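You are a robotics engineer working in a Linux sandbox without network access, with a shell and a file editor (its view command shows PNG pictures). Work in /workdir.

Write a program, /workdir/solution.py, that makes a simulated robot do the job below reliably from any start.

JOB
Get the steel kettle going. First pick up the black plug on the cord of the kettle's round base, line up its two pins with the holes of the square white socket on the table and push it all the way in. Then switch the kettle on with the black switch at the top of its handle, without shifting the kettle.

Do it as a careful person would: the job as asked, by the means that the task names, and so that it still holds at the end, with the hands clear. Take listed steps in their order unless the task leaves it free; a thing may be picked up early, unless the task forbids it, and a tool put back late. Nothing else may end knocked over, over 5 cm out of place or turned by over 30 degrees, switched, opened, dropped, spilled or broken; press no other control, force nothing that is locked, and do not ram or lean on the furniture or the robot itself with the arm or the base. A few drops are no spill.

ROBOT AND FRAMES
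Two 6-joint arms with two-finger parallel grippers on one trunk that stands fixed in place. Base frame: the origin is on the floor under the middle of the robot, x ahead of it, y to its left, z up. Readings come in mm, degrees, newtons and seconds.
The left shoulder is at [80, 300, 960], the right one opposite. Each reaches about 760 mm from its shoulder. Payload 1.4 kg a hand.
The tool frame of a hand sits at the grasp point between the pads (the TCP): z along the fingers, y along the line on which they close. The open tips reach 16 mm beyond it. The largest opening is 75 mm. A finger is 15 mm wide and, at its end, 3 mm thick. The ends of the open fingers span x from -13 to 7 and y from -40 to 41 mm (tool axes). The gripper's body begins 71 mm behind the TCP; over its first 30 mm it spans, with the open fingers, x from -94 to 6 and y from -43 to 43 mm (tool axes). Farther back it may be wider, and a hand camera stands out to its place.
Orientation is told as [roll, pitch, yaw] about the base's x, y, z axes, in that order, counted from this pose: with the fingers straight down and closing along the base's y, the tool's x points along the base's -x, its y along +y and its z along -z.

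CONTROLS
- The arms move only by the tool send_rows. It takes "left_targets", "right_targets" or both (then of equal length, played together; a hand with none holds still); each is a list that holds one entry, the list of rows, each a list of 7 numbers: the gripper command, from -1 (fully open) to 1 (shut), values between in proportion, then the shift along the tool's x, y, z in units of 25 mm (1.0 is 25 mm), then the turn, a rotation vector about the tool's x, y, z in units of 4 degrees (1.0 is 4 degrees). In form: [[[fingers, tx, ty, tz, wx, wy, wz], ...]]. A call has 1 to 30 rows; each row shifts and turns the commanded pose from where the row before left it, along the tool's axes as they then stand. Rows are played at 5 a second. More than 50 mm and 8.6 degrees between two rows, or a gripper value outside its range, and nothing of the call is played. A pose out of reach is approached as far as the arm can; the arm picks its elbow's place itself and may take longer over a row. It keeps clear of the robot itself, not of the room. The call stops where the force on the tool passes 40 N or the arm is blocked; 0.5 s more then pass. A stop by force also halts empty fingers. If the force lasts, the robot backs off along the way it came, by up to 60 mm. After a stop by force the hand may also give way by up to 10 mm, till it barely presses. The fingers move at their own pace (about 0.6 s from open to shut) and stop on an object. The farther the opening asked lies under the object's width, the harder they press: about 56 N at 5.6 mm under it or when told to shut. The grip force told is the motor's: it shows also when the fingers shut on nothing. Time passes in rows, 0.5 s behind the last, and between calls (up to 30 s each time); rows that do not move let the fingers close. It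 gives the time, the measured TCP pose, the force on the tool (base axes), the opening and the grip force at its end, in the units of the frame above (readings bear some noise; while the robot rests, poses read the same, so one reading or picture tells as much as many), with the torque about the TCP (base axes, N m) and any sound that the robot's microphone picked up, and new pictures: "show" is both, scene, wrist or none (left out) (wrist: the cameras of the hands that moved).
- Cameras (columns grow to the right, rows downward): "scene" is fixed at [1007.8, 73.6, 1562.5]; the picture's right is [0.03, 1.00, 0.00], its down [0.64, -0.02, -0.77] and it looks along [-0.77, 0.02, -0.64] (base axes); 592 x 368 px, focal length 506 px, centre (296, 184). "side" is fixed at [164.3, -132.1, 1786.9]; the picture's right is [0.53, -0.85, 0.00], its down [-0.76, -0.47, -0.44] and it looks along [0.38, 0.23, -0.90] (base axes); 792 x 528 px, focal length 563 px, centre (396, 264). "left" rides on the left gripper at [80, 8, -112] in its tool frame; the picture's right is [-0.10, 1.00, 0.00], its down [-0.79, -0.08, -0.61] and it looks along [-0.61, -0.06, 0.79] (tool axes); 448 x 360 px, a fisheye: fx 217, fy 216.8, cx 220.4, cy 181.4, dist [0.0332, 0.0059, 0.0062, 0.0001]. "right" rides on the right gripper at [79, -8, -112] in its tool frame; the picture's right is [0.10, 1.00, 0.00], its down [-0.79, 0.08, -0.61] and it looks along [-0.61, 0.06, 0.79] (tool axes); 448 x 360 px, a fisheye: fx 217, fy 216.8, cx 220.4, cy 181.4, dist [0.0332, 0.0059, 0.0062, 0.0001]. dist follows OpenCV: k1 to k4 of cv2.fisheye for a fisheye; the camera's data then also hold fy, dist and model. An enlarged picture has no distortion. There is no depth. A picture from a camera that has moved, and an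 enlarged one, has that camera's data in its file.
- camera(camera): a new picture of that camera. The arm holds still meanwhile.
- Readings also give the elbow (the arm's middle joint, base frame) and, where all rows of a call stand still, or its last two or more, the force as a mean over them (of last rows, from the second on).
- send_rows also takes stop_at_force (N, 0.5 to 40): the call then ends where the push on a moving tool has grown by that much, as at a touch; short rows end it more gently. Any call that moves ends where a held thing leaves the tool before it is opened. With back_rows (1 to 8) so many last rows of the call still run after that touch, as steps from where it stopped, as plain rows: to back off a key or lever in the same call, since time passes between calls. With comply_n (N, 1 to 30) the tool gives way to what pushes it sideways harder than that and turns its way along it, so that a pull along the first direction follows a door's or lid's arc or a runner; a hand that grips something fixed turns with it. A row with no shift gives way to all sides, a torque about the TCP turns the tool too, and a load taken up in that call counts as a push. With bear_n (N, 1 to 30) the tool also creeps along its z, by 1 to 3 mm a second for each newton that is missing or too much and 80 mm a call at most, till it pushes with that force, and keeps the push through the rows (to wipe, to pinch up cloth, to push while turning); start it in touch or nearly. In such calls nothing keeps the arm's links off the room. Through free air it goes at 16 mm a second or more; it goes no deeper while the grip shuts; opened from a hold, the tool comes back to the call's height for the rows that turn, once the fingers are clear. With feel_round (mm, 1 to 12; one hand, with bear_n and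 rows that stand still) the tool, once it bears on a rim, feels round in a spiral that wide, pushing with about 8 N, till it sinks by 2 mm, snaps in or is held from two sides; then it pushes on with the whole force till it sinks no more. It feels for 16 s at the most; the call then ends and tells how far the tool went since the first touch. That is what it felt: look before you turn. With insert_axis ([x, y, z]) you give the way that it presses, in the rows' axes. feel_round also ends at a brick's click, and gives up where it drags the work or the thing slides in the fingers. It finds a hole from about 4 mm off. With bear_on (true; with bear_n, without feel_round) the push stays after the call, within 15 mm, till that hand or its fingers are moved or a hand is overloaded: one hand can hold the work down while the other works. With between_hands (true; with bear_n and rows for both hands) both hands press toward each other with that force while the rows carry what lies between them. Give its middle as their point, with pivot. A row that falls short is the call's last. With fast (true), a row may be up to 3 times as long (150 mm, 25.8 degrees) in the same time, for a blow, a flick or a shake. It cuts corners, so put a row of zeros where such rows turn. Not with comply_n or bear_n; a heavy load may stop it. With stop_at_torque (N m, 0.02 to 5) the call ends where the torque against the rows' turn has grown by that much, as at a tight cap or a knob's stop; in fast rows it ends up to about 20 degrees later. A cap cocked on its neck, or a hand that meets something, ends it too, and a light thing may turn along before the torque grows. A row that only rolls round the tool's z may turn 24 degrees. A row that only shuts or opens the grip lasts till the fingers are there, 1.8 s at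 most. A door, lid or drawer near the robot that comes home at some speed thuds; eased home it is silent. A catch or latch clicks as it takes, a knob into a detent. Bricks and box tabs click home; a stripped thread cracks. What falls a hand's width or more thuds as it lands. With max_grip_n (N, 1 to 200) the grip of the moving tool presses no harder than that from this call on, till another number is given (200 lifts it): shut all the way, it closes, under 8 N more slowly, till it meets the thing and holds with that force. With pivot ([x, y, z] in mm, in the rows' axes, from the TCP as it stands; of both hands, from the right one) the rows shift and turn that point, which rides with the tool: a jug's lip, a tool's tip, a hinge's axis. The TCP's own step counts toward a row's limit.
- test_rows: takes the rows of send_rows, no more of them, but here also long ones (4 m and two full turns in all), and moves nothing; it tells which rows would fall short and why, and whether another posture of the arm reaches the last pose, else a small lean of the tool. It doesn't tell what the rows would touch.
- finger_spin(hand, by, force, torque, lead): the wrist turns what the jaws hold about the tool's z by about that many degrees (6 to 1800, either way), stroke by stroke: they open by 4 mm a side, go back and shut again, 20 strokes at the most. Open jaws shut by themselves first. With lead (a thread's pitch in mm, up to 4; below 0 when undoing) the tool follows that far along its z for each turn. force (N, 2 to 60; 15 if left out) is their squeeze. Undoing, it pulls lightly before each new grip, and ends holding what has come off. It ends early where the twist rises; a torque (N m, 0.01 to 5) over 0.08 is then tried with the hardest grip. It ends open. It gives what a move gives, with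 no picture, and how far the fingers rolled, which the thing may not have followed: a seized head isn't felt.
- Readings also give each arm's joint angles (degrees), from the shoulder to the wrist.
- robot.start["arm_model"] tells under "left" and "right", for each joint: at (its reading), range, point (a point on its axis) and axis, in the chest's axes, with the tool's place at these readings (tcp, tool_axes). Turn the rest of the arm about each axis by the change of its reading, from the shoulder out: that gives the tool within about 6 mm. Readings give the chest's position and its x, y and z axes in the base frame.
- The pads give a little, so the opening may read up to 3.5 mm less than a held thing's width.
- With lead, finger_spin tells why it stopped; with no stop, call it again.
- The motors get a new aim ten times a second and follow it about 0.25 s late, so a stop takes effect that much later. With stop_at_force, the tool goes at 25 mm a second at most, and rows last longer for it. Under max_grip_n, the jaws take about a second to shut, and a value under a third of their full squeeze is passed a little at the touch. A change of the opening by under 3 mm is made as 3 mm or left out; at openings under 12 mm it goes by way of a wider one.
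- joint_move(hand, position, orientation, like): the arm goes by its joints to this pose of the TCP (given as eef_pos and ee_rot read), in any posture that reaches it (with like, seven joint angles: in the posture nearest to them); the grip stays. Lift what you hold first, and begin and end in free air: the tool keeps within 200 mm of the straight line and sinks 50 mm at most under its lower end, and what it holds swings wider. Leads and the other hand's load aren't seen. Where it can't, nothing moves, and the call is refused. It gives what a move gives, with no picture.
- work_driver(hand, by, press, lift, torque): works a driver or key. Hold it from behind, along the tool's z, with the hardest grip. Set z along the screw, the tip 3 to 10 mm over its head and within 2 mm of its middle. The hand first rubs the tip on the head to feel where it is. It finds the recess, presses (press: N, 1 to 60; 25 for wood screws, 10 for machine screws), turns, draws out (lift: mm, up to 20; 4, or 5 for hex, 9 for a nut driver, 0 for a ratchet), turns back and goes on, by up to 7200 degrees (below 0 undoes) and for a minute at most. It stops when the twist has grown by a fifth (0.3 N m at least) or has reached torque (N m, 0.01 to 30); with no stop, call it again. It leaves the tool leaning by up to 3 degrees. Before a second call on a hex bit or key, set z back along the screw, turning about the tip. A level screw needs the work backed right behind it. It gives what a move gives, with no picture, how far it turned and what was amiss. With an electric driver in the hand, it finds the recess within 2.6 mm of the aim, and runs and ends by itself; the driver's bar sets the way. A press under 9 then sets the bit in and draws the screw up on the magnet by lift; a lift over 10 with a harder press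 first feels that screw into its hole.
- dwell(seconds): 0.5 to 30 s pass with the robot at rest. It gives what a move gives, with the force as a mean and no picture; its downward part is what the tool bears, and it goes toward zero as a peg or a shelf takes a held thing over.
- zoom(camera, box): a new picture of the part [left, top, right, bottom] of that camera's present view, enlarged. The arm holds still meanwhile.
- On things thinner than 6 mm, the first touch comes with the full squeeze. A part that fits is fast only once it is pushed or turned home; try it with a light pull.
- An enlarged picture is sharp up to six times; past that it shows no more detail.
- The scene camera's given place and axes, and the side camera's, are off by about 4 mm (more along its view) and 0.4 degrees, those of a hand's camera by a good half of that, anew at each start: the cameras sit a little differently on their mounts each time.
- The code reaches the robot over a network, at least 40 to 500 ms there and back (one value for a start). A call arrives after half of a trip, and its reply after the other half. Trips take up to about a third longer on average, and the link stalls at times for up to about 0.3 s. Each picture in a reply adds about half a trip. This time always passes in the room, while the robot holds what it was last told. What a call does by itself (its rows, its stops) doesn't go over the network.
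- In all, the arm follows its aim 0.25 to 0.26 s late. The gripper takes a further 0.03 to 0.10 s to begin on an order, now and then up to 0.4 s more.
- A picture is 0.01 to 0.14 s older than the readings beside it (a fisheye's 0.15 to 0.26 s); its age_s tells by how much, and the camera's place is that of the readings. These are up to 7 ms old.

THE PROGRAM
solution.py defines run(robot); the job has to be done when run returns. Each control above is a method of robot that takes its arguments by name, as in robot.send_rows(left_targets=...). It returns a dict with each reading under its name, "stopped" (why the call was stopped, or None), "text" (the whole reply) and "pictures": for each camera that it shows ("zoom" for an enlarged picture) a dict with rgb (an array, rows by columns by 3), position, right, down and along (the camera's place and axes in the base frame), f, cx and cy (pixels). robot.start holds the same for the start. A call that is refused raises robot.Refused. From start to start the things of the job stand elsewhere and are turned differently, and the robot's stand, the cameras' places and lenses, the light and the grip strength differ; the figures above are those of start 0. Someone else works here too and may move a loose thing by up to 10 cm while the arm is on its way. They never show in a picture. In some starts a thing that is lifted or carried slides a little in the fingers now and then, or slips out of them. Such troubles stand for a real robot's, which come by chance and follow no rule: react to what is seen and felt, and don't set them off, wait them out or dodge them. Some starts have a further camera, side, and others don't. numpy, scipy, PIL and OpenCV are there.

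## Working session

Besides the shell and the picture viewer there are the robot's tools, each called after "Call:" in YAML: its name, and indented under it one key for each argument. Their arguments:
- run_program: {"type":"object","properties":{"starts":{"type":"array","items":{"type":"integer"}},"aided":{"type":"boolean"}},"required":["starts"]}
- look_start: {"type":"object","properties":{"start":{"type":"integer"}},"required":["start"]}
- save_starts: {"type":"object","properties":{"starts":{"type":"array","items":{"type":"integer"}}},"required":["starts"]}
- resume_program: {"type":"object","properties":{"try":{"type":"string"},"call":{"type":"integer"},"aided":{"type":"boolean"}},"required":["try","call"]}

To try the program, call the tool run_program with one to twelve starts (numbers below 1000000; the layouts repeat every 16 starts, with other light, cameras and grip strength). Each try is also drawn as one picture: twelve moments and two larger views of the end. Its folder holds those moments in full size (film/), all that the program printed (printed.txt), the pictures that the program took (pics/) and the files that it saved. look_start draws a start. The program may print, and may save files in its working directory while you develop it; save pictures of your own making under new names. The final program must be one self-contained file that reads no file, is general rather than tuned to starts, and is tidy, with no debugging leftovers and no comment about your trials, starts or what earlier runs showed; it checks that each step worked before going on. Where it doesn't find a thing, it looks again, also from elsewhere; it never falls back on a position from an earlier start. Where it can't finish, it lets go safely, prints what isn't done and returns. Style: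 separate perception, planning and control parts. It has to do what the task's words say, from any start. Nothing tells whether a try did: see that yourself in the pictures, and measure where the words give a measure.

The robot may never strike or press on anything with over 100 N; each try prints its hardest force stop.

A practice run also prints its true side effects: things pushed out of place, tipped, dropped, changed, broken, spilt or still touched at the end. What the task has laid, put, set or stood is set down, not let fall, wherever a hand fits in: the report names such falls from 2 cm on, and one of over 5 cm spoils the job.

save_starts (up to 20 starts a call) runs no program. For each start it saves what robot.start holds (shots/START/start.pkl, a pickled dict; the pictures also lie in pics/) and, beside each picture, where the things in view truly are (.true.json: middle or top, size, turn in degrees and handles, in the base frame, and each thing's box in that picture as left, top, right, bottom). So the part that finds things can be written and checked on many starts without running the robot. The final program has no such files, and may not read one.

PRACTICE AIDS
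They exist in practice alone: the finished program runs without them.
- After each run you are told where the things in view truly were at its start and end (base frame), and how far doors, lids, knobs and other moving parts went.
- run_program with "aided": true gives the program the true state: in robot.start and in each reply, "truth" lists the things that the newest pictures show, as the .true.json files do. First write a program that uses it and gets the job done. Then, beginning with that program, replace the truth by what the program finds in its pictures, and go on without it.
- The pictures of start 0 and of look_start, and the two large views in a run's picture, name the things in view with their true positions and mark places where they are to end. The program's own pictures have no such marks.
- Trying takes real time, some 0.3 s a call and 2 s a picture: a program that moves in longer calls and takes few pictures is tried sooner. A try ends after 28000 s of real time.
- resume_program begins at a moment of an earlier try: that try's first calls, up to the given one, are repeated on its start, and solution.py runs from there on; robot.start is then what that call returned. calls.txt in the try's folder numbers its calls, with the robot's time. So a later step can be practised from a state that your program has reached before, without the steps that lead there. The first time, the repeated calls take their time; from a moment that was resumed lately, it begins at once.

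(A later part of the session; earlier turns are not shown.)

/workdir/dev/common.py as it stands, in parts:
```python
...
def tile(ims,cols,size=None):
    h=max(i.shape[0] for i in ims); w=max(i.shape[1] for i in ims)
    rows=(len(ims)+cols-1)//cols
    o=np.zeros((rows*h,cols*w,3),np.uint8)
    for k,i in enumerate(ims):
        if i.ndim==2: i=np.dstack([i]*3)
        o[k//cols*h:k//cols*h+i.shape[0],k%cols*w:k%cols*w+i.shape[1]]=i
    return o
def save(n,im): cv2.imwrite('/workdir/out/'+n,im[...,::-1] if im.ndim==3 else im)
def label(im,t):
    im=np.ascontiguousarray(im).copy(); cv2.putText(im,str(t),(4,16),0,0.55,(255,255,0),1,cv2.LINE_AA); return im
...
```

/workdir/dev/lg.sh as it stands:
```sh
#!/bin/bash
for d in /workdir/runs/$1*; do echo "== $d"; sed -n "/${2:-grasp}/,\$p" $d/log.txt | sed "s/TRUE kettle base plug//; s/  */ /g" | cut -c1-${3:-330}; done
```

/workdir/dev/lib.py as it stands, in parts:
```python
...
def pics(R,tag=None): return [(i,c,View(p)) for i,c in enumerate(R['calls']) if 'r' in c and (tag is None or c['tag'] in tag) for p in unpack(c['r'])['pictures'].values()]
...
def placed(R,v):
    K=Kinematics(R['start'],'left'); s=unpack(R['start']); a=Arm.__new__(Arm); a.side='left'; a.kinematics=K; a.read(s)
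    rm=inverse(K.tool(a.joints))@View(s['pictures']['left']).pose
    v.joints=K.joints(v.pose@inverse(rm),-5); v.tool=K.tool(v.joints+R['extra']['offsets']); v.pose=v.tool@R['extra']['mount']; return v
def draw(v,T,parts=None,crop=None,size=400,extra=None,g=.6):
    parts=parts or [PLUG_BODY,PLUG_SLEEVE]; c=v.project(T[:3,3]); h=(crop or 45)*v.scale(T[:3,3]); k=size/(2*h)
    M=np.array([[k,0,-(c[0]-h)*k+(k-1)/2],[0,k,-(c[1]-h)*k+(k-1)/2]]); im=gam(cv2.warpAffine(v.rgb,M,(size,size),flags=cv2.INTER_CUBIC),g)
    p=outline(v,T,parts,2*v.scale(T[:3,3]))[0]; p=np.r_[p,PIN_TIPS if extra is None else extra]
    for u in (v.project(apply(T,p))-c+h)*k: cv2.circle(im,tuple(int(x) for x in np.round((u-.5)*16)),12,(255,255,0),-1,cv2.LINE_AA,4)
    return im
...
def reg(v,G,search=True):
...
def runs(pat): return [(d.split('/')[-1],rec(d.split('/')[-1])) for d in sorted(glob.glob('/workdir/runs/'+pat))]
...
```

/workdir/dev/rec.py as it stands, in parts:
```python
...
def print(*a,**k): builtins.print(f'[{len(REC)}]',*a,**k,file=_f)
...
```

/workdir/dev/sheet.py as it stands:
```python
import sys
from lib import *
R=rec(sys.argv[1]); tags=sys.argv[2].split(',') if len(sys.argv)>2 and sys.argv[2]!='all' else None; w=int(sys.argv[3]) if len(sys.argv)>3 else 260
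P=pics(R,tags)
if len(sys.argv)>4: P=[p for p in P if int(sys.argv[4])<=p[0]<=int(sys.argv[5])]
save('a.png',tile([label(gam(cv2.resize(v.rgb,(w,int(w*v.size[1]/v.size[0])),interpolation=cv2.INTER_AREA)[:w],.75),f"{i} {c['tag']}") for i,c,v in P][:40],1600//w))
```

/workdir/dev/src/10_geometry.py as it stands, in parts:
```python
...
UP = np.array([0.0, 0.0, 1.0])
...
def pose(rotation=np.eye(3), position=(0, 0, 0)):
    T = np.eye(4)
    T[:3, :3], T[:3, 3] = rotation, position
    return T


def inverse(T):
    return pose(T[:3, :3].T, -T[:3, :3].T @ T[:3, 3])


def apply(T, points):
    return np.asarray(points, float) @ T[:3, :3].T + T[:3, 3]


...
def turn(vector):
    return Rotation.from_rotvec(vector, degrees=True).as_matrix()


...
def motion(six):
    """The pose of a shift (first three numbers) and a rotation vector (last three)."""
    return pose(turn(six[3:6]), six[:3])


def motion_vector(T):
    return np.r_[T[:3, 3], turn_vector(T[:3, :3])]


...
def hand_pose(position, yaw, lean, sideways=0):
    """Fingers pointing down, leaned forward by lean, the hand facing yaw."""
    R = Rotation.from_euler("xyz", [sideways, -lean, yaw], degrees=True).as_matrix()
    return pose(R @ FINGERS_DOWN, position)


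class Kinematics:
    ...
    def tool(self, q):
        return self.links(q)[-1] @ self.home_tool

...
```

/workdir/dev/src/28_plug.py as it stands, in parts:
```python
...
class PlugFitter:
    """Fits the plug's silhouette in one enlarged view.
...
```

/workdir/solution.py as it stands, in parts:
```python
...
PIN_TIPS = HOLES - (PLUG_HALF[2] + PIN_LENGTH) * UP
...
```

```bash
cd /workdir/dev && cat e4.py; cat common.py mock.py t.py t2.py
```

```text
def run(robot):
    truth={t['name']:t for t in robot.start['truth']}
    def tp(name='kettle base plug',cam='left'):
        r=robot.camera(camera=cam); t={t['name']:t for t in r['truth']}.get(name); print('  TRUE',name,t and {k:t[k] for k in ('centre','yaw','tilt','now') if k in t}); return t
    arm=Arm(robot,'left'); K=arm.kinematics; cal=arm.calibration; eye=Arm(robot,'right')
    S=pose(turn(45*UP),np.r_[truth['socket']['centre'][:2],757.2]); S0=S
    obs=Obstacles(720,S,pose(turn(-45*UP),np.r_[truth['kettle base']['centre'][:2],720])); pl=Planner(K,obs)
    def st(t): print(t,'tool',arm.tool[:3,3],'F',arm.force,'lag',arm.aim-arm.joints,'open',arm.opening)
    def go(T,opening=75):
        q=K.joints(T,JOINT_MARGIN)
        if q is None or pl.clearance(q,opening)[0]<(15 if opening==75 else -20): print('skip',T[:3,3]); return False
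        p=pl.path(arm.posture,q,opening)
        if p is None: print('no path'); return False
        return arm.follow(p[1:])
    def watch(az,h,r=190):
        q=eye.kinematics.joints(hand_pose(S0[:3,3]+r*direction(az)+h*UP,az+180,55),JOINT_MARGIN)
        if q is not None: eye.follow([q])
        return q is not None
    T=arm.tool
    arm.follow(arm.line(shifted(T,22*UP)),40); arm.follow(arm.line(hand_pose(T[:3,3]+70*UP,0,12)),60)
    arm.follow(arm.line(hand_pose(np.r_[T[:2,3],1010],0,25)))
    az=heading(S[:3,3]-K.points[0])
    TAG[0]='calib'
    for d,y,l,sd in [([-120,120,220],0,15,0),([0,0,110],0,35,0),([0,0,70],0,50,0),([0,0,60],40,35,0),([0,0,60],-40,35,0),([-70,70,60],0,10,0),([0,0,70],0,35,25),([0,0,70],0,35,-25),([-150,130,90],0,25,0),([0,0,50],0,35,0)]:
        if go(hand_pose(S[:3,3]+d,az+y,l,sd)):
            G=S if cal.socket is None else cal.socket
            v=arm.close_up(G[:3,3]-10*UP,80); M=v and measure_socket(v,G)
            if M is None: print('no socket'); continue
            cal.add(v,M)
    if cal.socket is None: cal.socket=S
    E=cal.socket@inverse(S); S=cal.socket; obs.socket=S; obs.kettle=E@obs.kettle; obs.table=S[2,3]-37.2
    EXTRA.update(E=E,offsets=cal.offsets,mount=cal.mount,sightings=cal.sightings,S=S); print('cal',cal.offsets,motion_vector(inverse(S0)@S))
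    t=truth['kettle base plug']; P=E@pose(turn(t['yaw']*UP),np.array(t['centre'])+9.5*UP)
    lean=27; GR=np.array([0,-5,8.]); G=hand_pose(apply(P,GR),heading(P[:3,1]),lean)
    TAG[0]='ring'
    for d,y,l,sd in [([0,60,90],0,-10,0),([0,0,90],0,20,0),([0,0,70],35,25,0),([0,0,70],-35,25,0),([0,20,70],0,15,25),([0,20,70],0,15,-25)]:
        if go(hand_pose(apply(P,d),heading(P[:3,1])+y,l,sd)): arm.close_up(P[:3,3],55)
    t=tp(); P=E@pose(turn(t['yaw']*UP),np.array(t['centre'])+9.5*UP); G=hand_pose(apply(P,GR),heading(P[:3,1]),lean)
    TAG[0]='pre'; arm.grip=1-2*60/75
    if not go(shifted(G,50*UP),60): return
    arm.settle(shifted(G,50*UP),2); arm.close_up(P[:3,3],50)
    lag=arm.aim-arm.joints
    arm.follow(arm.line(G),60); st('down'); arm.settle(G); st('settled'); print(G[:3,3])
    TAG[0]='around'; arm.close_up(P[:3,3],50); arm.set_opening(0); st('shut'); TAG[0]='held'; arm.close_up(P[:3,3],50)
    H=inverse(arm.tool)@P
    arm.follow(arm.line(shifted(G,70*UP)),60); st('lift'); tp()
    if arm.opening<20: return
    goal=S@pose(turn(180*UP),[0,0,12])@inverse(H)
    way=arm.line(shifted(goal,55*UP)); print('carry gap',pl.gaps(np.array(way),36)[0].min())
    TAG[0]='carry'; arm.follow(way,60); st('carried'); tp()
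    if arm.opening<20: return
    T=shifted(goal,27*UP); arm.follow(arm.line(shifted(T,10*UP)),30); arm.settle(T); st('over')
    TAG[0]='over'; arm.close_up(S[:3,3]+15*UP,75)
    for a,h in ((-92,130),(-92,50),(-135,130),(-135,50),(-112,70)):
        if watch(a,h): eye.picture(); eye.close_up(S0[:3,3]+10*UP,80)
    TAG[0]='steps'
    for d in ([2,0,0],[-1,0,0],[0,2,0],[0,-1,0],[0,0,1],[0,0,-2],[0,0,-2]):
        T=shifted(T,S[:3,:3]@d)
        for k in range(4):
            arm.nudge(T); e=motion_vector(inverse(T)@arm.tool); print('step',d,e,arm.friction)
            if np.linalg.norm(e[:3])<.3: break
        arm.close_up(S[:3,3]+15*UP,75)
    TAG[0]='peck'
    for k in range(2):
        t=tp(); d=S0[:3,3]+23*UP-t['centre']; Rz=turn(wrap(-135-t['yaw'])*UP); T=pose(Rz@T[:3,:3],arm.tool[:3,3]+d); arm.settle(T,.4)
    tp(); z0=T[2,3]; tip=S[:3,3]
    for dx,dy in sorted(itertools.product((-2,-1,0,1,2),repeat=2),key=lambda p:np.hypot(*p))[:13]:
        A=shifted(T,1.2*S[:3,:3]@(dx,dy,0)); arm.settle(A,.35); arm.close_up(S[:3,3]+15*UP,75); eye.close_up(S0[:3,3]+10*UP,80)
        keep=arm.aim.copy(); fr=arm.friction.copy()
        for k in range(1,4): arm.nudge(shifted(A,-k*UP))
        arm.friction=fr; a=arm.aim.copy(); arm.play(np.linspace(a,a+arm.strain(-4*UP,tip),6)[1:]); st(f'peck {dx} {dy}'); print('   ',arm.tool[:3,3]-A[:3,3])
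        arm.close_up(S[:3,3]+15*UP,75); eye.close_up(S0[:3,3]+10*UP,80)
        if arm.tool[2,3]<z0-4.5: break
        arm.play(np.linspace(arm.aim,a,4)[1:]); arm.nudge(shifted(A,UP)); arm.friction=fr
    else: return
    TAG[0]='push'; lag=a-cal.read_joints(K.joints(shifted(A,-3*UP)))
    for f in (6,9,12,15,18,22,26,30):
        if not arm.play(np.linspace(arm.aim,arm.joints+lag+arm.strain(-f*UP,tip),6)[1:]): break
        st(f'push {f}'); print('   ',motion_vector(inverse(A@H)@arm.tool@H)); eye.close_up(S0[:3,3]+10*UP,80)
    arm.play(np.linspace(arm.aim,arm.joints+arm.strain(-6*UP,tip),6)[1:]); arm.play(np.linspace(arm.aim,arm.joints,4)[1:]); st('relaxed'); tp(); arm.close_up(S[:3,3]+15*UP,75)
    TAG[0]='free'; arm.set_opening(60); arm.follow(arm.line(shifted(arm.tool,70*UP)),50); arm.close_up(S[:3,3]+15*UP,75); eye.close_up(S0[:3,3]+10*UP,80); tp()
    TAG[0]='switch'; W=apply(obs.kettle,(106,0,210)); arm.grip=-1
    for d,y,l,sd in [([0,0,70],0,25,0),([-20,0,60],35,30,0),([-20,0,60],-35,30,0),([-30,-30,25],45,40,0)]:
        if go(hand_pose(W+d,y,l,sd)): arm.close_up(W,50)
    arm.grip=1; TIP=np.array([2,0,16.]); Q=hand_pose(W,20,30); Q=shifted(Q,-Q[:3,:3]@TIP)
    if not go(shifted(Q,35*UP),0): return
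    arm.follow(arm.line(shifted(Q,16*UP)),30); arm.settle(shifted(Q,8*UP)); arm.close_up(W,50); tp('kettle switch')
    TAG[0]='press'
    for k in range(6,-12,-2):
        fr=arm.friction; arm.nudge(shifted(Q,k*UP)); arm.friction=fr; st(f'press {k}'); print('   ',arm.tool[:3,3]-Q[:3,3]); arm.close_up(W,50); t=tp('kettle switch')
        if arm.tool[2,3]>Q[2,3]+k+2.5: break
    lag=arm.aim-arm.joints
    for f in (1,2,3,5,7,9,12):
        arm.play(np.linspace(arm.aim,arm.joints+lag+arm.strain(-f*UP,W),5)[1:]); st(f'force {f}'); print('   ',arm.tool[:3,3]-Q[:3,3]); arm.close_up(W,50); t=tp('kettle switch')
        if t and abs(t.get('now',0))>10: break
    arm.play(np.linspace(arm.aim,arm.joints,4)[1:]); arm.follow(arm.line(shifted(arm.tool,50*UP)),40)
    TAG[0]='after'; arm.grip=-1
    for d,y,l,sd in [([0,0,70],0,25,0),([-20,0,60],35,30,0),([-20,0,60],-35,30,0),([-30,-30,25],45,40,0),([0,0,70],0,25,0)]:
        if go(hand_pose(W+d,y,l,sd)): arm.close_up(W,50)
    tp('kettle switch')
import pickle, json, glob, numpy as np, cv2
def load(n):
    s=pickle.load(open(f'/workdir/shots/{n}/start.pkl','rb'))
    T={}
    for f in glob.glob(f'/workdir/shots/{n}/pics/*.true.json'):
        cam=f.split('_')[-1].split('.')[0]
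        for t in json.load(open(f))['things']:
            d=T.setdefault(t['name'],dict(t)); d.setdefault('boxes',{})
            if 'box' in t: d['boxes'][cam]=t['box']
    return s,T
def tile(ims,cols,size=None):
    h=max(i.shape[0] for i in ims); w=max(i.shape[1] for i in ims)
    rows=(len(ims)+cols-1)//cols
    o=np.zeros((rows*h,cols*w,3),np.uint8)
    for k,i in enumerate(ims):
        if i.ndim==2: i=np.dstack([i]*3)
        o[k//cols*h:k//cols*h+i.shape[0],k%cols*w:k%cols*w+i.shape[1]]=i
    return o
def save(n,im): cv2.imwrite('/workdir/out/'+n,im[...,::-1] if im.ndim==3 else im)
def label(im,t):
    im=np.ascontiguousarray(im).copy(); cv2.putText(im,str(t),(4,16),0,0.55,(255,255,0),1,cv2.LINE_AA); return im
def rd(p): return cv2.imread(p)[...,::-1].copy()
def gam(im,g=0.55): return (255*(im/255.)**g).astype(np.uint8)
def pic(p):
    d=json.load(open(p.replace('.png','.json'))); d={k:(np.array(v) if isinstance(v,list) else v) for k,v in d.items()}; d['rgb']=rd(p); return d
import sys,runpy,os
from lib import *
class Mock:
    class Refused(Exception): pass
    def __init__(s,n):
        s.start,T=load(n); s.start['truth']=list(T.values()); s.r=dict(s.start,text='')
    def send_rows(s,**kw):
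        for h in ('left','right'):
            if h+'_targets' in kw:
                T=pose(Rotation.from_euler('xyz',s.r[h+'_ee_rot'],degrees=True).as_matrix()@FINGERS_DOWN,s.r[h+'_eef_pos'])
                for row in kw[h+'_targets'][0]:
                    v=np.array(row[1:])*(25,25,25,4,4,4); assert np.linalg.norm(v[:3])<50 and np.linalg.norm(v[3:])<8.6; T=T@motion(v)
                s.r[h+'_eef_pos']=T[:3,3].tolist(); s.r[h+'_ee_rot']=Rotation.from_matrix(T[:3,:3]@FINGERS_DOWN).as_euler('xyz',degrees=True).tolist()
                s.r[h+'_joint angles']=np.insert(Kinematics(s.start,h).joints(T),2,0); s.r[h+'_opening']=max(35,(1-row[0])*37.5)
        json.dumps(kw); return dict(s.r,pictures={})
    def camera(s,camera): return dict(s.r,pictures={camera:s.start['pictures'][camera]})
    def zoom(s,camera,box): json.dumps(box); return dict(s.r,pictures={'zoom':s.start['pictures'][camera]})
    def dwell(s,seconds): return dict(s.r,pictures={})
    def test_rows(s,**kw): return dict(s.r,pictures={})
os.makedirs('/tmp/mock',exist_ok=True); os.chdir('/tmp/mock')
runpy.run_path('/workdir/solution.py')['run'](Mock(int(sys.argv[1])))
from lib import *
import time
ims=[]
for d,R in runs('01[23]_*'):
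    P=true_plug(R,len(R['calls'])-1); t=time.time()
    for v in zooms(R,'plug'):
        c=P[:3,3]; e=Edges(v,.6*v.scale(c),.03); e.field=ndimage.gaussian_filter(e.field,.7*v.scale(c)); sh=level_grid(14,2); F=PlugFitter(v,c)
        Y=np.arange(0,360,10); s=np.array([silhouette_scores(e,pose(turn(y*UP),c),sh) for y in Y])
        fits=[F.fit(pose(turn(Y[k]*UP),c+sh[s[k].argmax()]),(2.5,2.5,2,4,3,5)) for k in best_apart(direction(Y),s.max(1),.4,6)]
        fits.sort(key=lambda f:-f[1]); T,sc=fits[0]; alt=[f[1] for f in fits if angle_between(f[0][:3,0],T[:3,0])>30]
        print(d,round(sc,2),round(max(alt),2),motion_vector(inverse(P)@T)); ims.append(label(draw(v,T,size=200),d[-8:]))
    print(time.time()-t)
save('a.png',tile(ims,9))
from lib import *
import lib
def parts(s): return rounded_box(s[:3],s[3]),(np.r_[circle(s[4],16,-s[1]),circle(s[4],16,s[5])][:,[0,2,1]]+s[6]*UP)
s=np.array([18,20,12,6.5,5.3,-32,1.]); sets=[]; lib.PLUG_BODY,lib.PLUG_SLEEVE=parts(s)
def coarse(v,T,R=25):
    k=v.scale(T[:3,3]); p,n,o=outline(v,T,list(parts(s)),3*k); px=v.project(apply(T,p)); g=cv2.GaussianBlur(v.tones[...,0],(0,0),k*.7); G=np.dstack(np.gradient(g)[::-1])*k
    D=np.array(list(itertools.product(np.arange(-R,R+.1,1),repeat=2))); sc=np.tanh((sample(G,px+D[:,None]*k)*n).sum(-1)/6).mean(1); return shifted(T,v.pose[:3,:2]@D[sc.argmax()])
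for d in ('010_start7','010_start8'):
  R=rec(d); S=R['extra']['S']; G=inverse(R['extra']['E'])@S
  for i,c,v in pics(R,('over','free','ring')):
    if c['name']!='zoom': continue
    T=pose(turn(180*UP),(0,0,35 if c['tag']=='over' else 12 if d[-1]=='7' else 25))
    if c['tag']=='ring': v=placed(R,v); T=true_plug(R,i)
    elif c['kw']['camera']=='left': v=placed(R,v); reg(v,S,False)
    else: v.pose=inverse(G)@v.pose
    T=coarse(v,T,8 if c['kw']['camera']=='left' else 30); sets.append([v,T,T,(d,i,c['tag'],c['kw']['camera'])])
N=len(sets)
for reach in (3,2,1.5,1,1,.7,.7):
    lib.PLUG_BODY,lib.PLUG_SLEEVE=parts(s); M=[]
    for j,st in enumerate(sets):
        v=st[0]; st[1],sh=fit_plug([v],st[1],(reach,reach),lambda P:motion_vector(inverse(st[2])@P)/(5,5,5,1,1,1)); T=st[1]
        k=v.scale(T[:3,3]); p,n,o=outline(v,T,list(parts(s)),1.5*k); px=v.project(apply(T,p))
        off,r=edge_profiles(v.tones,px,n,max(reach*k,2),2*k); f,g=peaks(off,r); ok=g>3
        M.append((j,v,n[ok],o[ok],(px+f[:,None]*n)[ok],k))
    def res(x):
        P=parts(x[:7]); r=[(x[:1]-18)*50]
        for j,v,n,o,f,k in M:
            T=sets[j][1]@motion(x[7+6*j:13+6*j]); h=[(v.project(apply(T,q))@n.T).max(0) for q in P]
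            r+=[(np.where(o==0,h[0],h[1])-(f*n).sum(1))/k,x[7+6*j:13+6*j]*(.01,.01,.01,.1,.1,.1)]
        return np.concatenate(r)
    x=least_squares(res,np.r_[s,np.zeros(6*N)],loss='cauchy',f_scale=reach/5,max_nfev=5).x; s=x[:7]
    for j in range(N): sets[j][1]=sets[j][1]@motion(x[7+6*j:13+6*j])
    print(s,np.median(np.abs(res(x))))
lib.PLUG_BODY,lib.PLUG_SLEEVE=parts(s)
for st in sets:
    if st[3][3]=='left': print(st[3],motion_vector(inverse(st[2] if st[3][2]=='ring' else pose(turn(180*UP)))@st[1]))
save('a.png',tile([draw(st[0],st[1],size=270,crop=42) for st in sets],7))
```

```bash
cd /workdir/dev && ls ../runs ../runs/010_start7 && ./lg.sh 010_start7 grasp 220 | head -90; python sheet.py 010_start7 pre,held,over,peck,push,free,switch,press,after 260
```

```text
../runs:
002_start0
004_start20
004_start30
004_start4
005_start30
006_start5
006_start7
007_start5
007_start7
008_start13
008_start5
009_start13
009_start5
009_start7
010_start7
010_start8
011_start7
012_start33
012_start38
013_start105
013_start124
013_start142
013_start50
013_start67
013_start85

../runs/010_start7:
calls.txt
film
film.png
log.txt
pics
printed.txt
rec.pkl
solution.py
== /workdir/runs/010_start7
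```

View /workdir/start0/pics/000_scene.png

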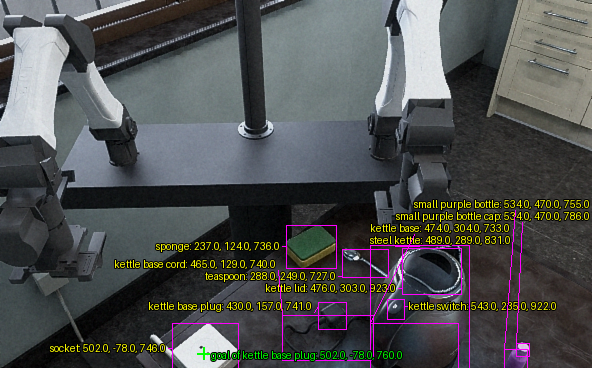

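View /workdir/out/a.png

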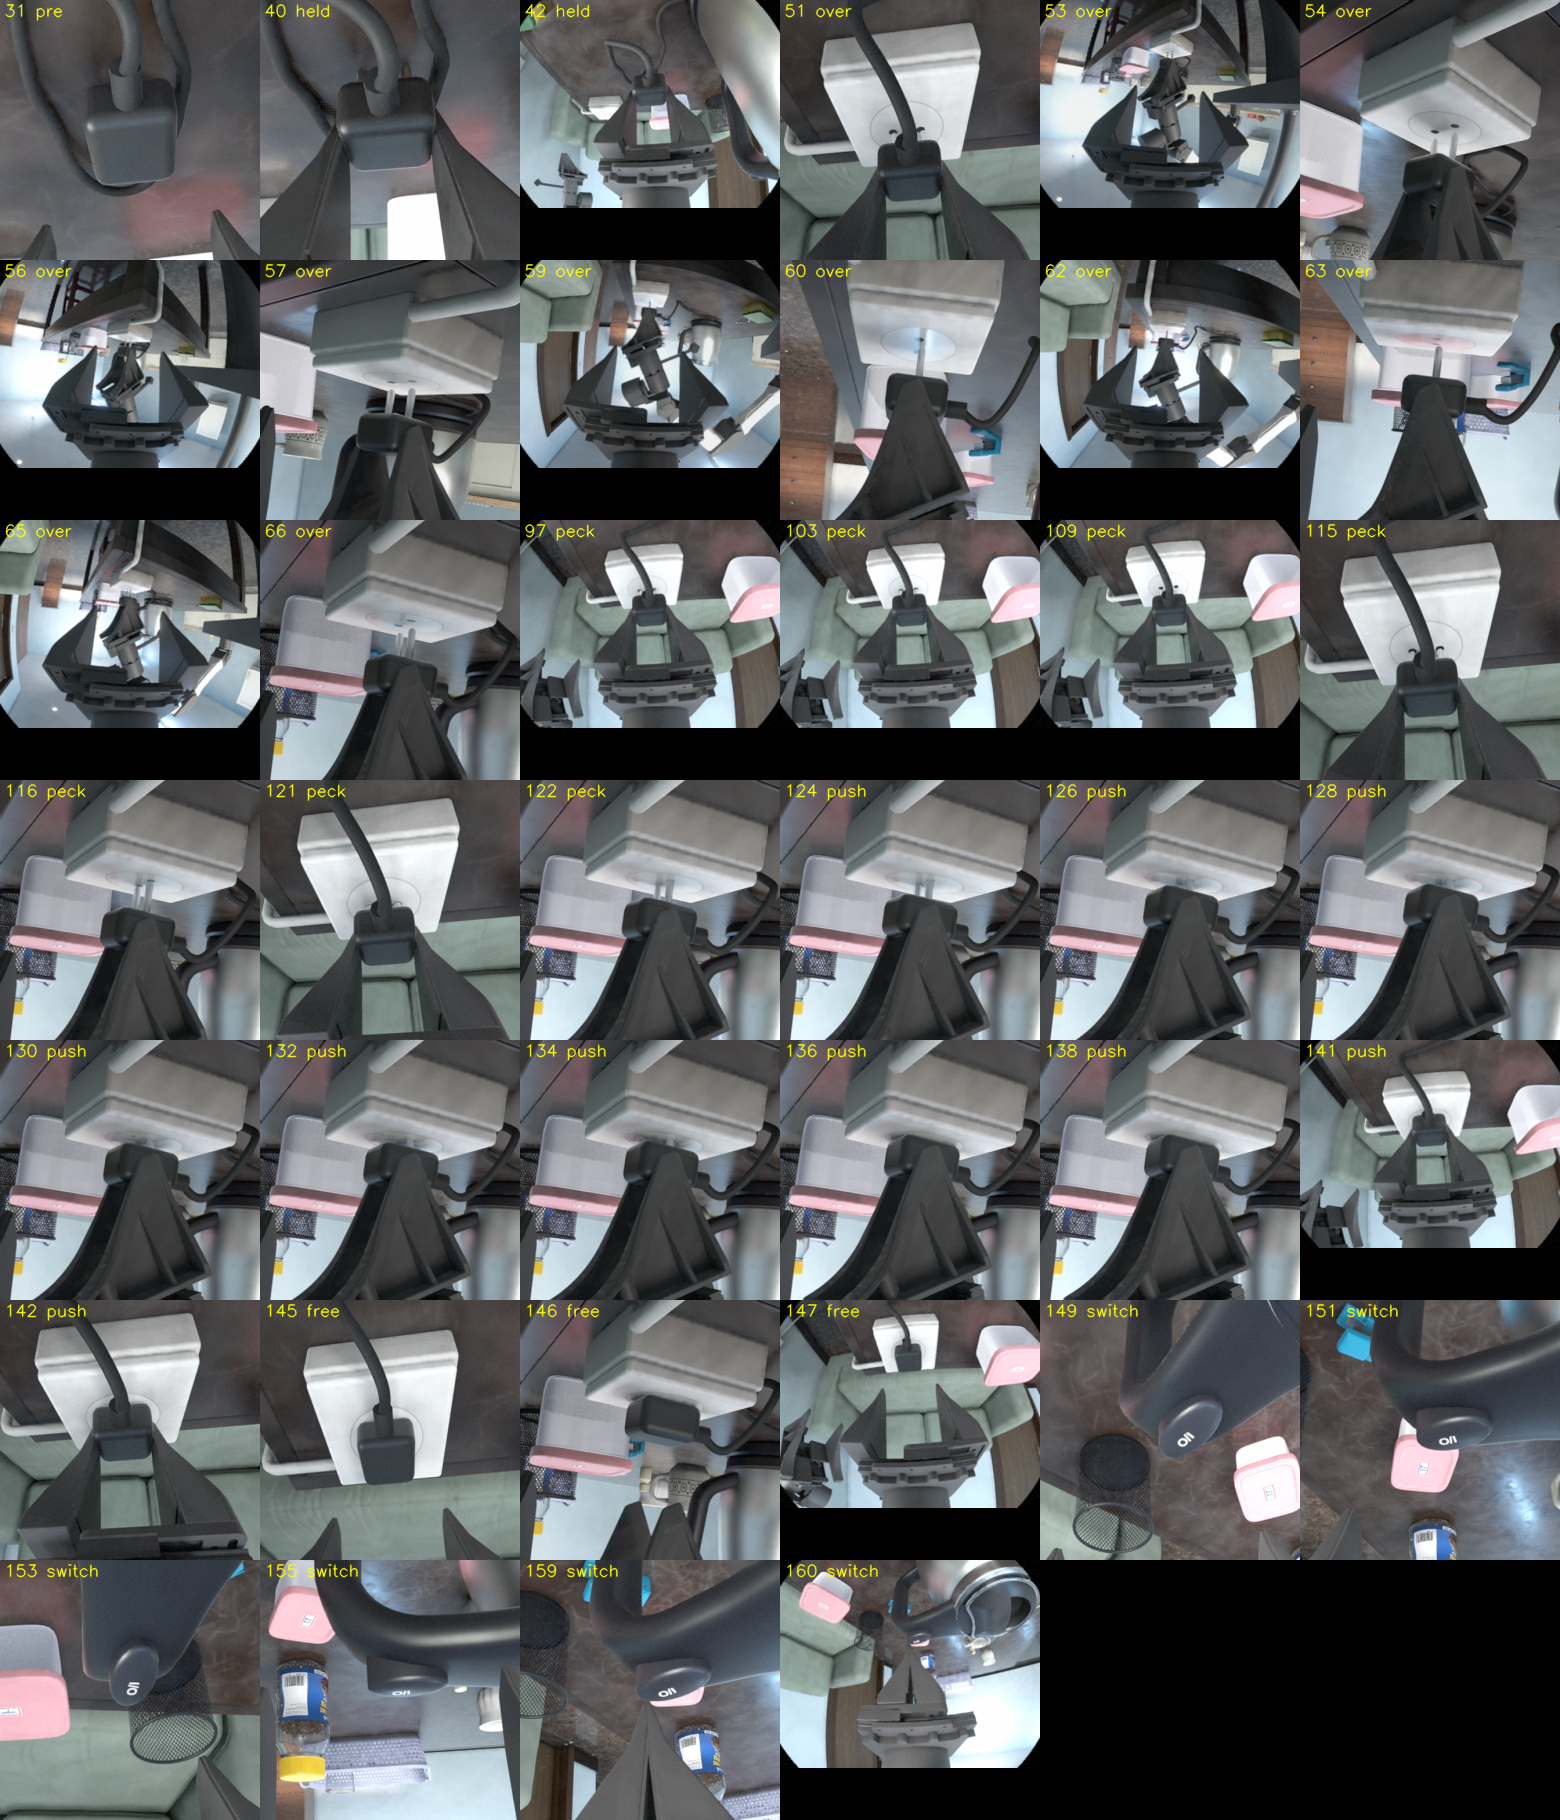

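```bash
cd /workdir/dev && sed "s/TRUE kettle base plug//; s/  */ /g" ../runs/010_start7/log.txt | grep -v "step" | cut -c1-230 | head -120
```

```text
[23] cal [-0.01 -0.39 0.7 0.39 0.12 -2.31] [-3.84 2.43 0.74 0. 0. -0.14]
[23] skip [456.31 146.65 841.24]
[25] skip [411.12 186.13 821.24]
[25] skip [411.12 186.13 821.24]
[27] skip [426.18 172.97 821.24]
[28] {'centre': [415.0, 187.0, 741.0], 'yaw': -131.0, 'tilt': 1}
[33] down tool [408.21 187.05 763.02] F [0. 1.6 2. ] lag [-0.42 0.71 -0.1 -0.04 -0.24 -0.21] open 60.1
[38] settled tool [408.48 189.71 760.05] F [ 3.8 -0.8 -1.5] lag [-0.43 -0.63 0.32 -0.4 0.03 -0.52] open 60.1
[38] [407.36 189.42 759.24]
[40] shut tool [408.68 189.22 759.75] F [ 1.8 -0.69 -0.15] lag [-0.5 -0.65 0.16 0.01 0.02 -0.54] open 35.1
[42] lift tool [400.48 189.82 822.06] F [-0.1 0.1 -2.6] lag [-0.27 -0.36 -1.22 0.6 -0.15 -0.24] open 35.1
[43] {'centre': [406.0, 188.0, 804.0], 'yaw': -131.0, 'tilt': 2}
[43] carry gap 32.3685012013044
[44] carried tool [457.18 -29.79 830.21] F [-6. 5.9 -0.9] lag [ 0.37 0.19 -0.57 -1.52 -0.64 0.48] open 35.1
[45] {'centre': [463.0, -29.0, 809.0], 'yaw': -135.0, 'tilt': 3}
[51] over tool [460.59 -39.86 805.08] F [-0.1 0.1 -2. ] lag [-0.28 -0.82 -0.92 -1. -1.21 0.07] open 35.1
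[98] {'centre': [466.0, -39.0, 782.0], 'yaw': -135.0, 'tilt': 2}
[104] {'centre': [466.0, -41.0, 781.0], 'yaw': -135.0, 'tilt': 2}
[110] {'centre': [468.0, -44.0, 783.0], 'yaw': -135.0, 'tilt': 2}
[121] peck 0 0 tool [460.51 -42.46 794.81] F [-1.5 0.7 1.3] lag [-0.11 1.38 0.02 1.26 -0.88 -0.2 ] open 35.1
[121] [-0.61 0.01 -7. ]
[124] push 6 tool [460.11 -42.46 791.63] F [-5.6 3.7 4.5] lag [-0.09 1.99 0.92 1.59 -0.83 -0.11] open 35.1
[124] [ 0.75 -0.72 -10.19 -0.01 -0.19 -0.23]
[126] push 9 tool [459.7 -42.15 786.05] F [-0.5 0.1 7.6] lag [-0.11 2.88 1.35 3.28 -0.95 -0.2 ] open 35.1
[126] [ 0.83 -1.24 -15.77 -0.11 -0.19 -0.23]
[128] push 12 tool [459.7 -41.55 784.07] F [-5.4 4.2 11.5] lag [-0.06 4.23 2.43 3.75 -0.95 -0.23] open 35.1
[128] [ 0.4 -1.69 -17.77 -0.31 -0.2 -0.13]
[130] push 15 tool [459.2 -41.75 782.77] F [-0.1 -0.2 15.1] lag [-0.15 5.51 2.83 5.24 -0.83 -0.15] open 35.1
[130] [ 0.9 -1.91 -19.06 -0.31 -0.2 -0.23]
[132] push 18 tool [457.7 -41.44 781.29] F [-2.3 2.2 18. ] lag [-0.19 6.52 3.72 5.97 -0.86 -0.14] open 35.1
[132] [ 1.75 -3.24 -20.57 -0.71 -0.22 -0.33]
[134] push 22 tool [456.21 -41.44 779.22] F [-2.7 4.2 21.8] lag [-0.19 7.87 4.63 7.67 -0.85 -0.17] open 35.1
[134] [ 2.83 -4.36 -22.67 -1.11 -0.33 -0.37]
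[136] NOTE None ['heard: snap']
[136] push 26 tool [453.8 -39.93 772.97] F [-3.3 4.3 24.5] lag [-0.12 9.01 5.12 9.64 -0.86 0.07] open 35.3
[136] [ 3.5 -7.23 -28.96 -1.8 -0.45 -0.51]
[138] push 30 tool [451.89 -38.53 767.21] F [ 2.4 -1.3 29.6] lag [-0.07 10.55 5.83 11.52 -0.84 -0.01] open 35.1
[138] [ 3.89 -9.65 -34.75 -2.29 -0.65 -0.5 ]
[141] relaxed tool [460.5 -42.46 781.07] F [-2. 1.1 1.5] lag [ 0.07 0.12 0.18 -0.1 -0.01 -0.03] open 35.1
[142] {'centre': [467.0, -43.0, 760.0], 'yaw': -135.0, 'tilt': 1}
[148] {'centre': [467.0, -43.0, 760.0], 'yaw': -135.0, 'tilt': 1}
[161] TRUE kettle switch {'centre': [508.0, 270.0, 922.0], 'now': -0.0}
[162] press 6 tool [503.78 259.85 952.23] F [ 0.2 -0.2 -0.8] lag [-0.16 -0.39 -0.33 0.12 -0.27 -0.25] open 0.0
[162] [ 0.41 -0.95 6.63]
[164] TRUE kettle switch {'centre': [508.0, 270.0, 922.0], 'now': -0.0}
[165] press 4 tool [502.76 261.43 950.04] F [-0.2 -0.5 -0.8] lag [-0.29 -0.34 -0.26 -0.11 -0.17 -0.11] open 0.0
[165] [-0.61 0.64 4.44]
[167] TRUE kettle switch {'centre': [508.0, 270.0, 922.0], 'now': -0.0}
[168] press 2 tool [502.63 261.24 945.14] F [ 0.2 -1.3 4. ] lag [-0.07 1.18 -0.9 0.39 0.16 0.29] open 0.0
[168] [-0.74 0.44 -0.46]
[170] TRUE kettle switch {'centre': [508.0, 270.0, 922.0], 'now': 0.4}
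[171] press 0 tool [503.14 259.93 946.36] F [-2.9 0.6 -1.1] lag [-0.08 0.86 -1.01 0.52 0. 0.09] open 0.0
[171] [-0.23 -0.86 0.76]
[173] TRUE kettle switch {'centre': [508.0, 270.0, 922.0], 'now': -0.0}
[174] press -2 tool [504.64 260.04 945.88] F [ 2.7 -0.9 1.5] lag [-0.08 -0.23 -0.3 -0.04 0.64 -0.55] open 0.0
[174] [ 1.27 -0.76 0.28]
[176] TRUE kettle switch {'centre': [508.0, 270.0, 922.0], 'now': 0.1}
[177] press -4 tool [505.14 259.84 944.98] F [ 1.2 -0.6 4.6] lag [-0.13 1.55 -0.19 0.24 0.78 -0.4 ] open 0.0
[177] [ 1.77 -0.95 -0.62]
[179] TRUE kettle switch {'centre': [508.0, 270.0, 922.0], 'now': 0.5}
[180] force 1 tool [505.14 260.24 944.59] F [-6.5 0.2 1.7] lag [-0.14 1.77 0.09 0.64 0.47 -0.43] open 0.0
[180] [ 1.77 -0.55 -1. ]
[182] TRUE kettle switch {'centre': [509.0, 270.0, 922.0], 'now': 0.5}
[183] force 2 tool [505.24 260.34 943.99] F [-3.6 0.1 3.6] lag [-0.11 2.13 0.19 1.28 0.54 -0.38] open 0.0
[183] [ 1.87 -0.45 -1.6 ]
[185] TRUE kettle switch {'centre': [509.0, 270.0, 922.0], 'now': 0.6}
[186] force 3 tool [503.91 259.95 937.66] F [-3. -0.6 3.3] lag [-0.17 1.91 0.09 1.82 0.49 -0.38] open 0.0
[186] [ 0.54 -0.84 -7.93]
[188] TRUE kettle switch {'centre': [508.0, 271.0, 917.0], 'now': 12.0}
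[201] TRUE kettle switch {'centre': [508.0, 271.0, 917.0], 'now': 12.0}
[201] cpu 2.646826259
```

```bash
cd /workdir/dev && cat > t.py <<'E'
from lib import *
import time
ims=[]
for d,R in runs('010_*'):
    S=R['extra']['S']; H0=inverse(hand_pose((0,-5,8),90,27))
    for i,c,v in pics(R,('held','over','steps','peck','push','free')):
        if c['name']!='zoom' or c['kw']['camera']!='left': continue
        v=placed(R,v); G=v.tool@H0; t=time.time()
        if c['tag']=='free':
            M,sh=reg(v,S,False); G=pose(turn(180*UP),(0,0,12 if d[-1]=='7' else 25)); tool=G@inverse(H0)
        elif c['tag']!='held':
            M,sh=reg(v,S,False); G=inverse(M)@G; tool=inverse(M)@v.tool
        else: tool=v.tool; sh=0
        F=PlugFitter(v,G[:3,3])
        fits=[F.fit(G@motion(np.array([0,0,0,a,0,0.])),(1.5,3,3,5,.6,.6)) for a in (-16,-8,0,8,16)]
        T,sc=max(fits,key=lambda f:f[1])
        print(d[-6:],i,c['tag'],f'{sh:.2f} {sc:.2f} hand',motion_vector(inverse(tool@H0)@T),'sock',motion_vector(pose(turn(180*UP))@T),'tips',-apply(T,PIN_TIPS).mean(0)*(1,1,-1),f'{time.time()-t:.1f}')
        if c['tag']!='steps': ims.append(label(draw(v,T,size=390,crop=40),f'{d[-6:]} {i}'))
save('a.png',tile(ims,4))
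E
python t.py
```

```text
start7 40 held 0.00 0.93 hand [ 0.75 -3.   -2.91 -3.08  0.1  -0.13] sock [-410.09 -187.86  748.8    -2.64   -0.8    48.98] tips [-409.13 -188.94  717.84] 0.2
start7 51 over 0.78 0.90 hand [ 0.8  -1.64 -3.78 -1.19  0.06 -0.22] sock [-0.85 -0.62 34.   -0.96  0.44  0.04] tips [-1.09 -1.14  3.01] 0.2
start7 71 steps 0.77 0.91 hand [ 0.79 -1.54 -3.66 -0.77 -0.03 -0.37] sock [-0.99 -2.5  32.84 -0.94  0.09 -0.3 ] tips [-1.04 -3.01  1.85] 0.2
start7 76 steps 0.82 0.92 hand [ 0.79 -1.63 -3.64 -1.56  0.45  0.19] sock [-2.18  0.47 35.59 -1.14  0.78  0.52] tips [-2.6  -0.15  4.6 ] 0.2
start7 79 steps 0.78 0.94 hand [ 0.81 -1.2  -3.9  -0.7   0.   -0.35] sock [-2.36 -2.63 33.71 -0.76  0.44  0.02] tips [-2.6  -3.05  2.71] 0.2
start7 84 steps 0.77 0.93 hand [ 0.77 -1.43 -3.78 -0.69 -0.16 -0.21] sock [-2.47 -3.41 34.17 -0.83  0.37  0.11] tips [-2.67 -3.86  3.18] 0.2
start7 86 steps 0.80 0.93 hand [ 0.76 -1.21 -3.92 -0.81  0.01 -0.09] sock [-1.85 -1.5  35.56 -0.65  0.32  0.11] tips [-2.02 -1.85  4.56] 0.2
start7 91 steps 0.78 0.94 hand [ 0.79 -1.37 -3.81 -0.91  0.41 -0.12] sock [-1.65 -3.51 33.76 -1.15  0.61  0.12] tips [-1.98 -4.13  2.77] 0.2
start7 96 steps 0.79 0.92 hand [ 0.75 -1.29 -3.99 -0.91  0.19 -0.28] sock [-1.91 -0.75 32.57 -0.73  0.49 -0.12] tips [-2.17 -1.14  1.58] 0.2
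start7 115 peck 0.80 0.93 hand [ 0.75 -1.48 -3.67 -1.42  0.28  0.07] sock [ 0.23  2.3  30.76 -1.04  0.57  0.48] tips [-0.08  1.74 -0.23] 0.2
start7 121 peck 0.77 0.93 hand [ 0.81 -0.87 -4.06 -0.63  0.18 -0.05] sock [ 0.31  2.6  24.48 -0.29  0.46  0.21] tips [ 0.06  2.44 -6.52] 0.2
start7 142 push 0.77 0.92 hand [ 0.79 -0.92 -4.   -0.6   0.02 -0.07] sock [ 0.1   2.32 10.82 -0.73  0.04  0.18] tips [  0.07   1.93 -20.18] 0.2
start7 145 free 0.80 0.97 hand [ 0.13  1.   -0.64 -0.4  -0.01  0.02] sock [ 0.13  1.   11.36 -0.4  -0.01  0.02] tips [  0.14   0.78 -19.64] 0.2
start8 40 held 0.00 0.89 hand [ 1.63 -3.85 -4.01 -6.46  0.24 -0.42] sock [-312.6  -229.73  747.93   -6.29   -0.69    2.15] tips [-312.16 -233.12  717.12] 0.2
start8 48 over 0.75 0.91 hand [ 1.73 -4.15 -4.55 -9.77 -0.45 -0.33] sock [ 3.46 -3.39 34.42 -9.9  -1.07 -0.46] tips [ 4.01 -8.72  3.89] 0.2
start8 68 steps 0.74 0.92 hand [ 1.66 -4.15 -4.52 -9.72 -0.52 -0.37] sock [ 3.05 -2.5  34.   -9.64 -1.06 -0.55] tips [ 3.6  -7.69  3.45] 0.2
start8 73 steps 0.75 0.90 hand [ 1.69 -4.13 -4.52 -9.91 -0.23 -0.08] sock [  3.19  -1.92  36.19 -10.02  -0.88  -0.2 ] tips [ 3.65 -7.32  5.66] 0.2
start8 78 steps 0.78 0.92 hand [ 1.63 -3.89 -4.71 -9.52 -0.5  -0.41] sock [ 3.24 -0.83 38.79 -9.01 -1.08 -0.7 ] tips [ 3.79 -5.69  8.18] 0.2
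start8 83 steps 0.73 0.92 hand [ 1.77 -4.03 -4.6  -9.68 -0.23 -0.26] sock [  4.34  -6.51  31.21 -10.18  -1.08  -0.52] tips [  4.9  -11.99   0.7 ] 0.2
start8 88 steps 0.74 0.92 hand [ 1.67 -3.83 -4.79 -9.37 -0.45 -0.32] sock [ 3.74 -5.33 34.92 -9.89 -1.23 -0.53] tips [  4.38 -10.66   4.39] 0.2
start8 93 steps 0.74 0.93 hand [ 1.72 -3.33 -5.08 -8.78 -0.49 -0.33] sock [ 3.38 -3.34 33.53 -8.85 -1.1  -0.65] tips [ 3.95 -8.11  2.9 ] 0.2
start8 98 steps 0.74 0.90 hand [  1.69  -4.39  -4.37 -10.33  -0.25  -0.11] sock [  3.24  -3.5   32.82 -10.35  -0.83  -0.46] tips [ 3.67 -9.08  2.33] 0.2
start8 117 peck 0.75 0.93 hand [ 1.64 -4.01 -4.66 -9.68 -0.46 -0.19] sock [ -1.39   0.41  31.11 -10.17  -1.07  -0.33] tips [-0.82 -5.07  0.61] 0.2
start8 123 peck 0.77 0.91 hand [  1.67  -4.31  -4.4  -10.49  -0.3   -0.33] sock [-0.54  4.17 26.08 -9.91 -1.11 -0.82] tips [ 0.02 -1.17 -4.45] 0.2
start8 144 push 0.76 0.91 hand [ 1.68 -3.54 -4.82 -9.32 -0.34 -0.37] sock [-0.56  4.58 24.24 -8.52 -1.35 -0.22] tips [ 0.15 -0.01 -6.41] 0.2
start8 147 free 0.75 0.96 hand [-0.5   2.08 -0.74 -1.85 -0.42  0.14] sock [-0.5   2.08 24.26 -1.85 -0.42  0.14] tips [-0.27  1.08 -6.72] 0.2
```

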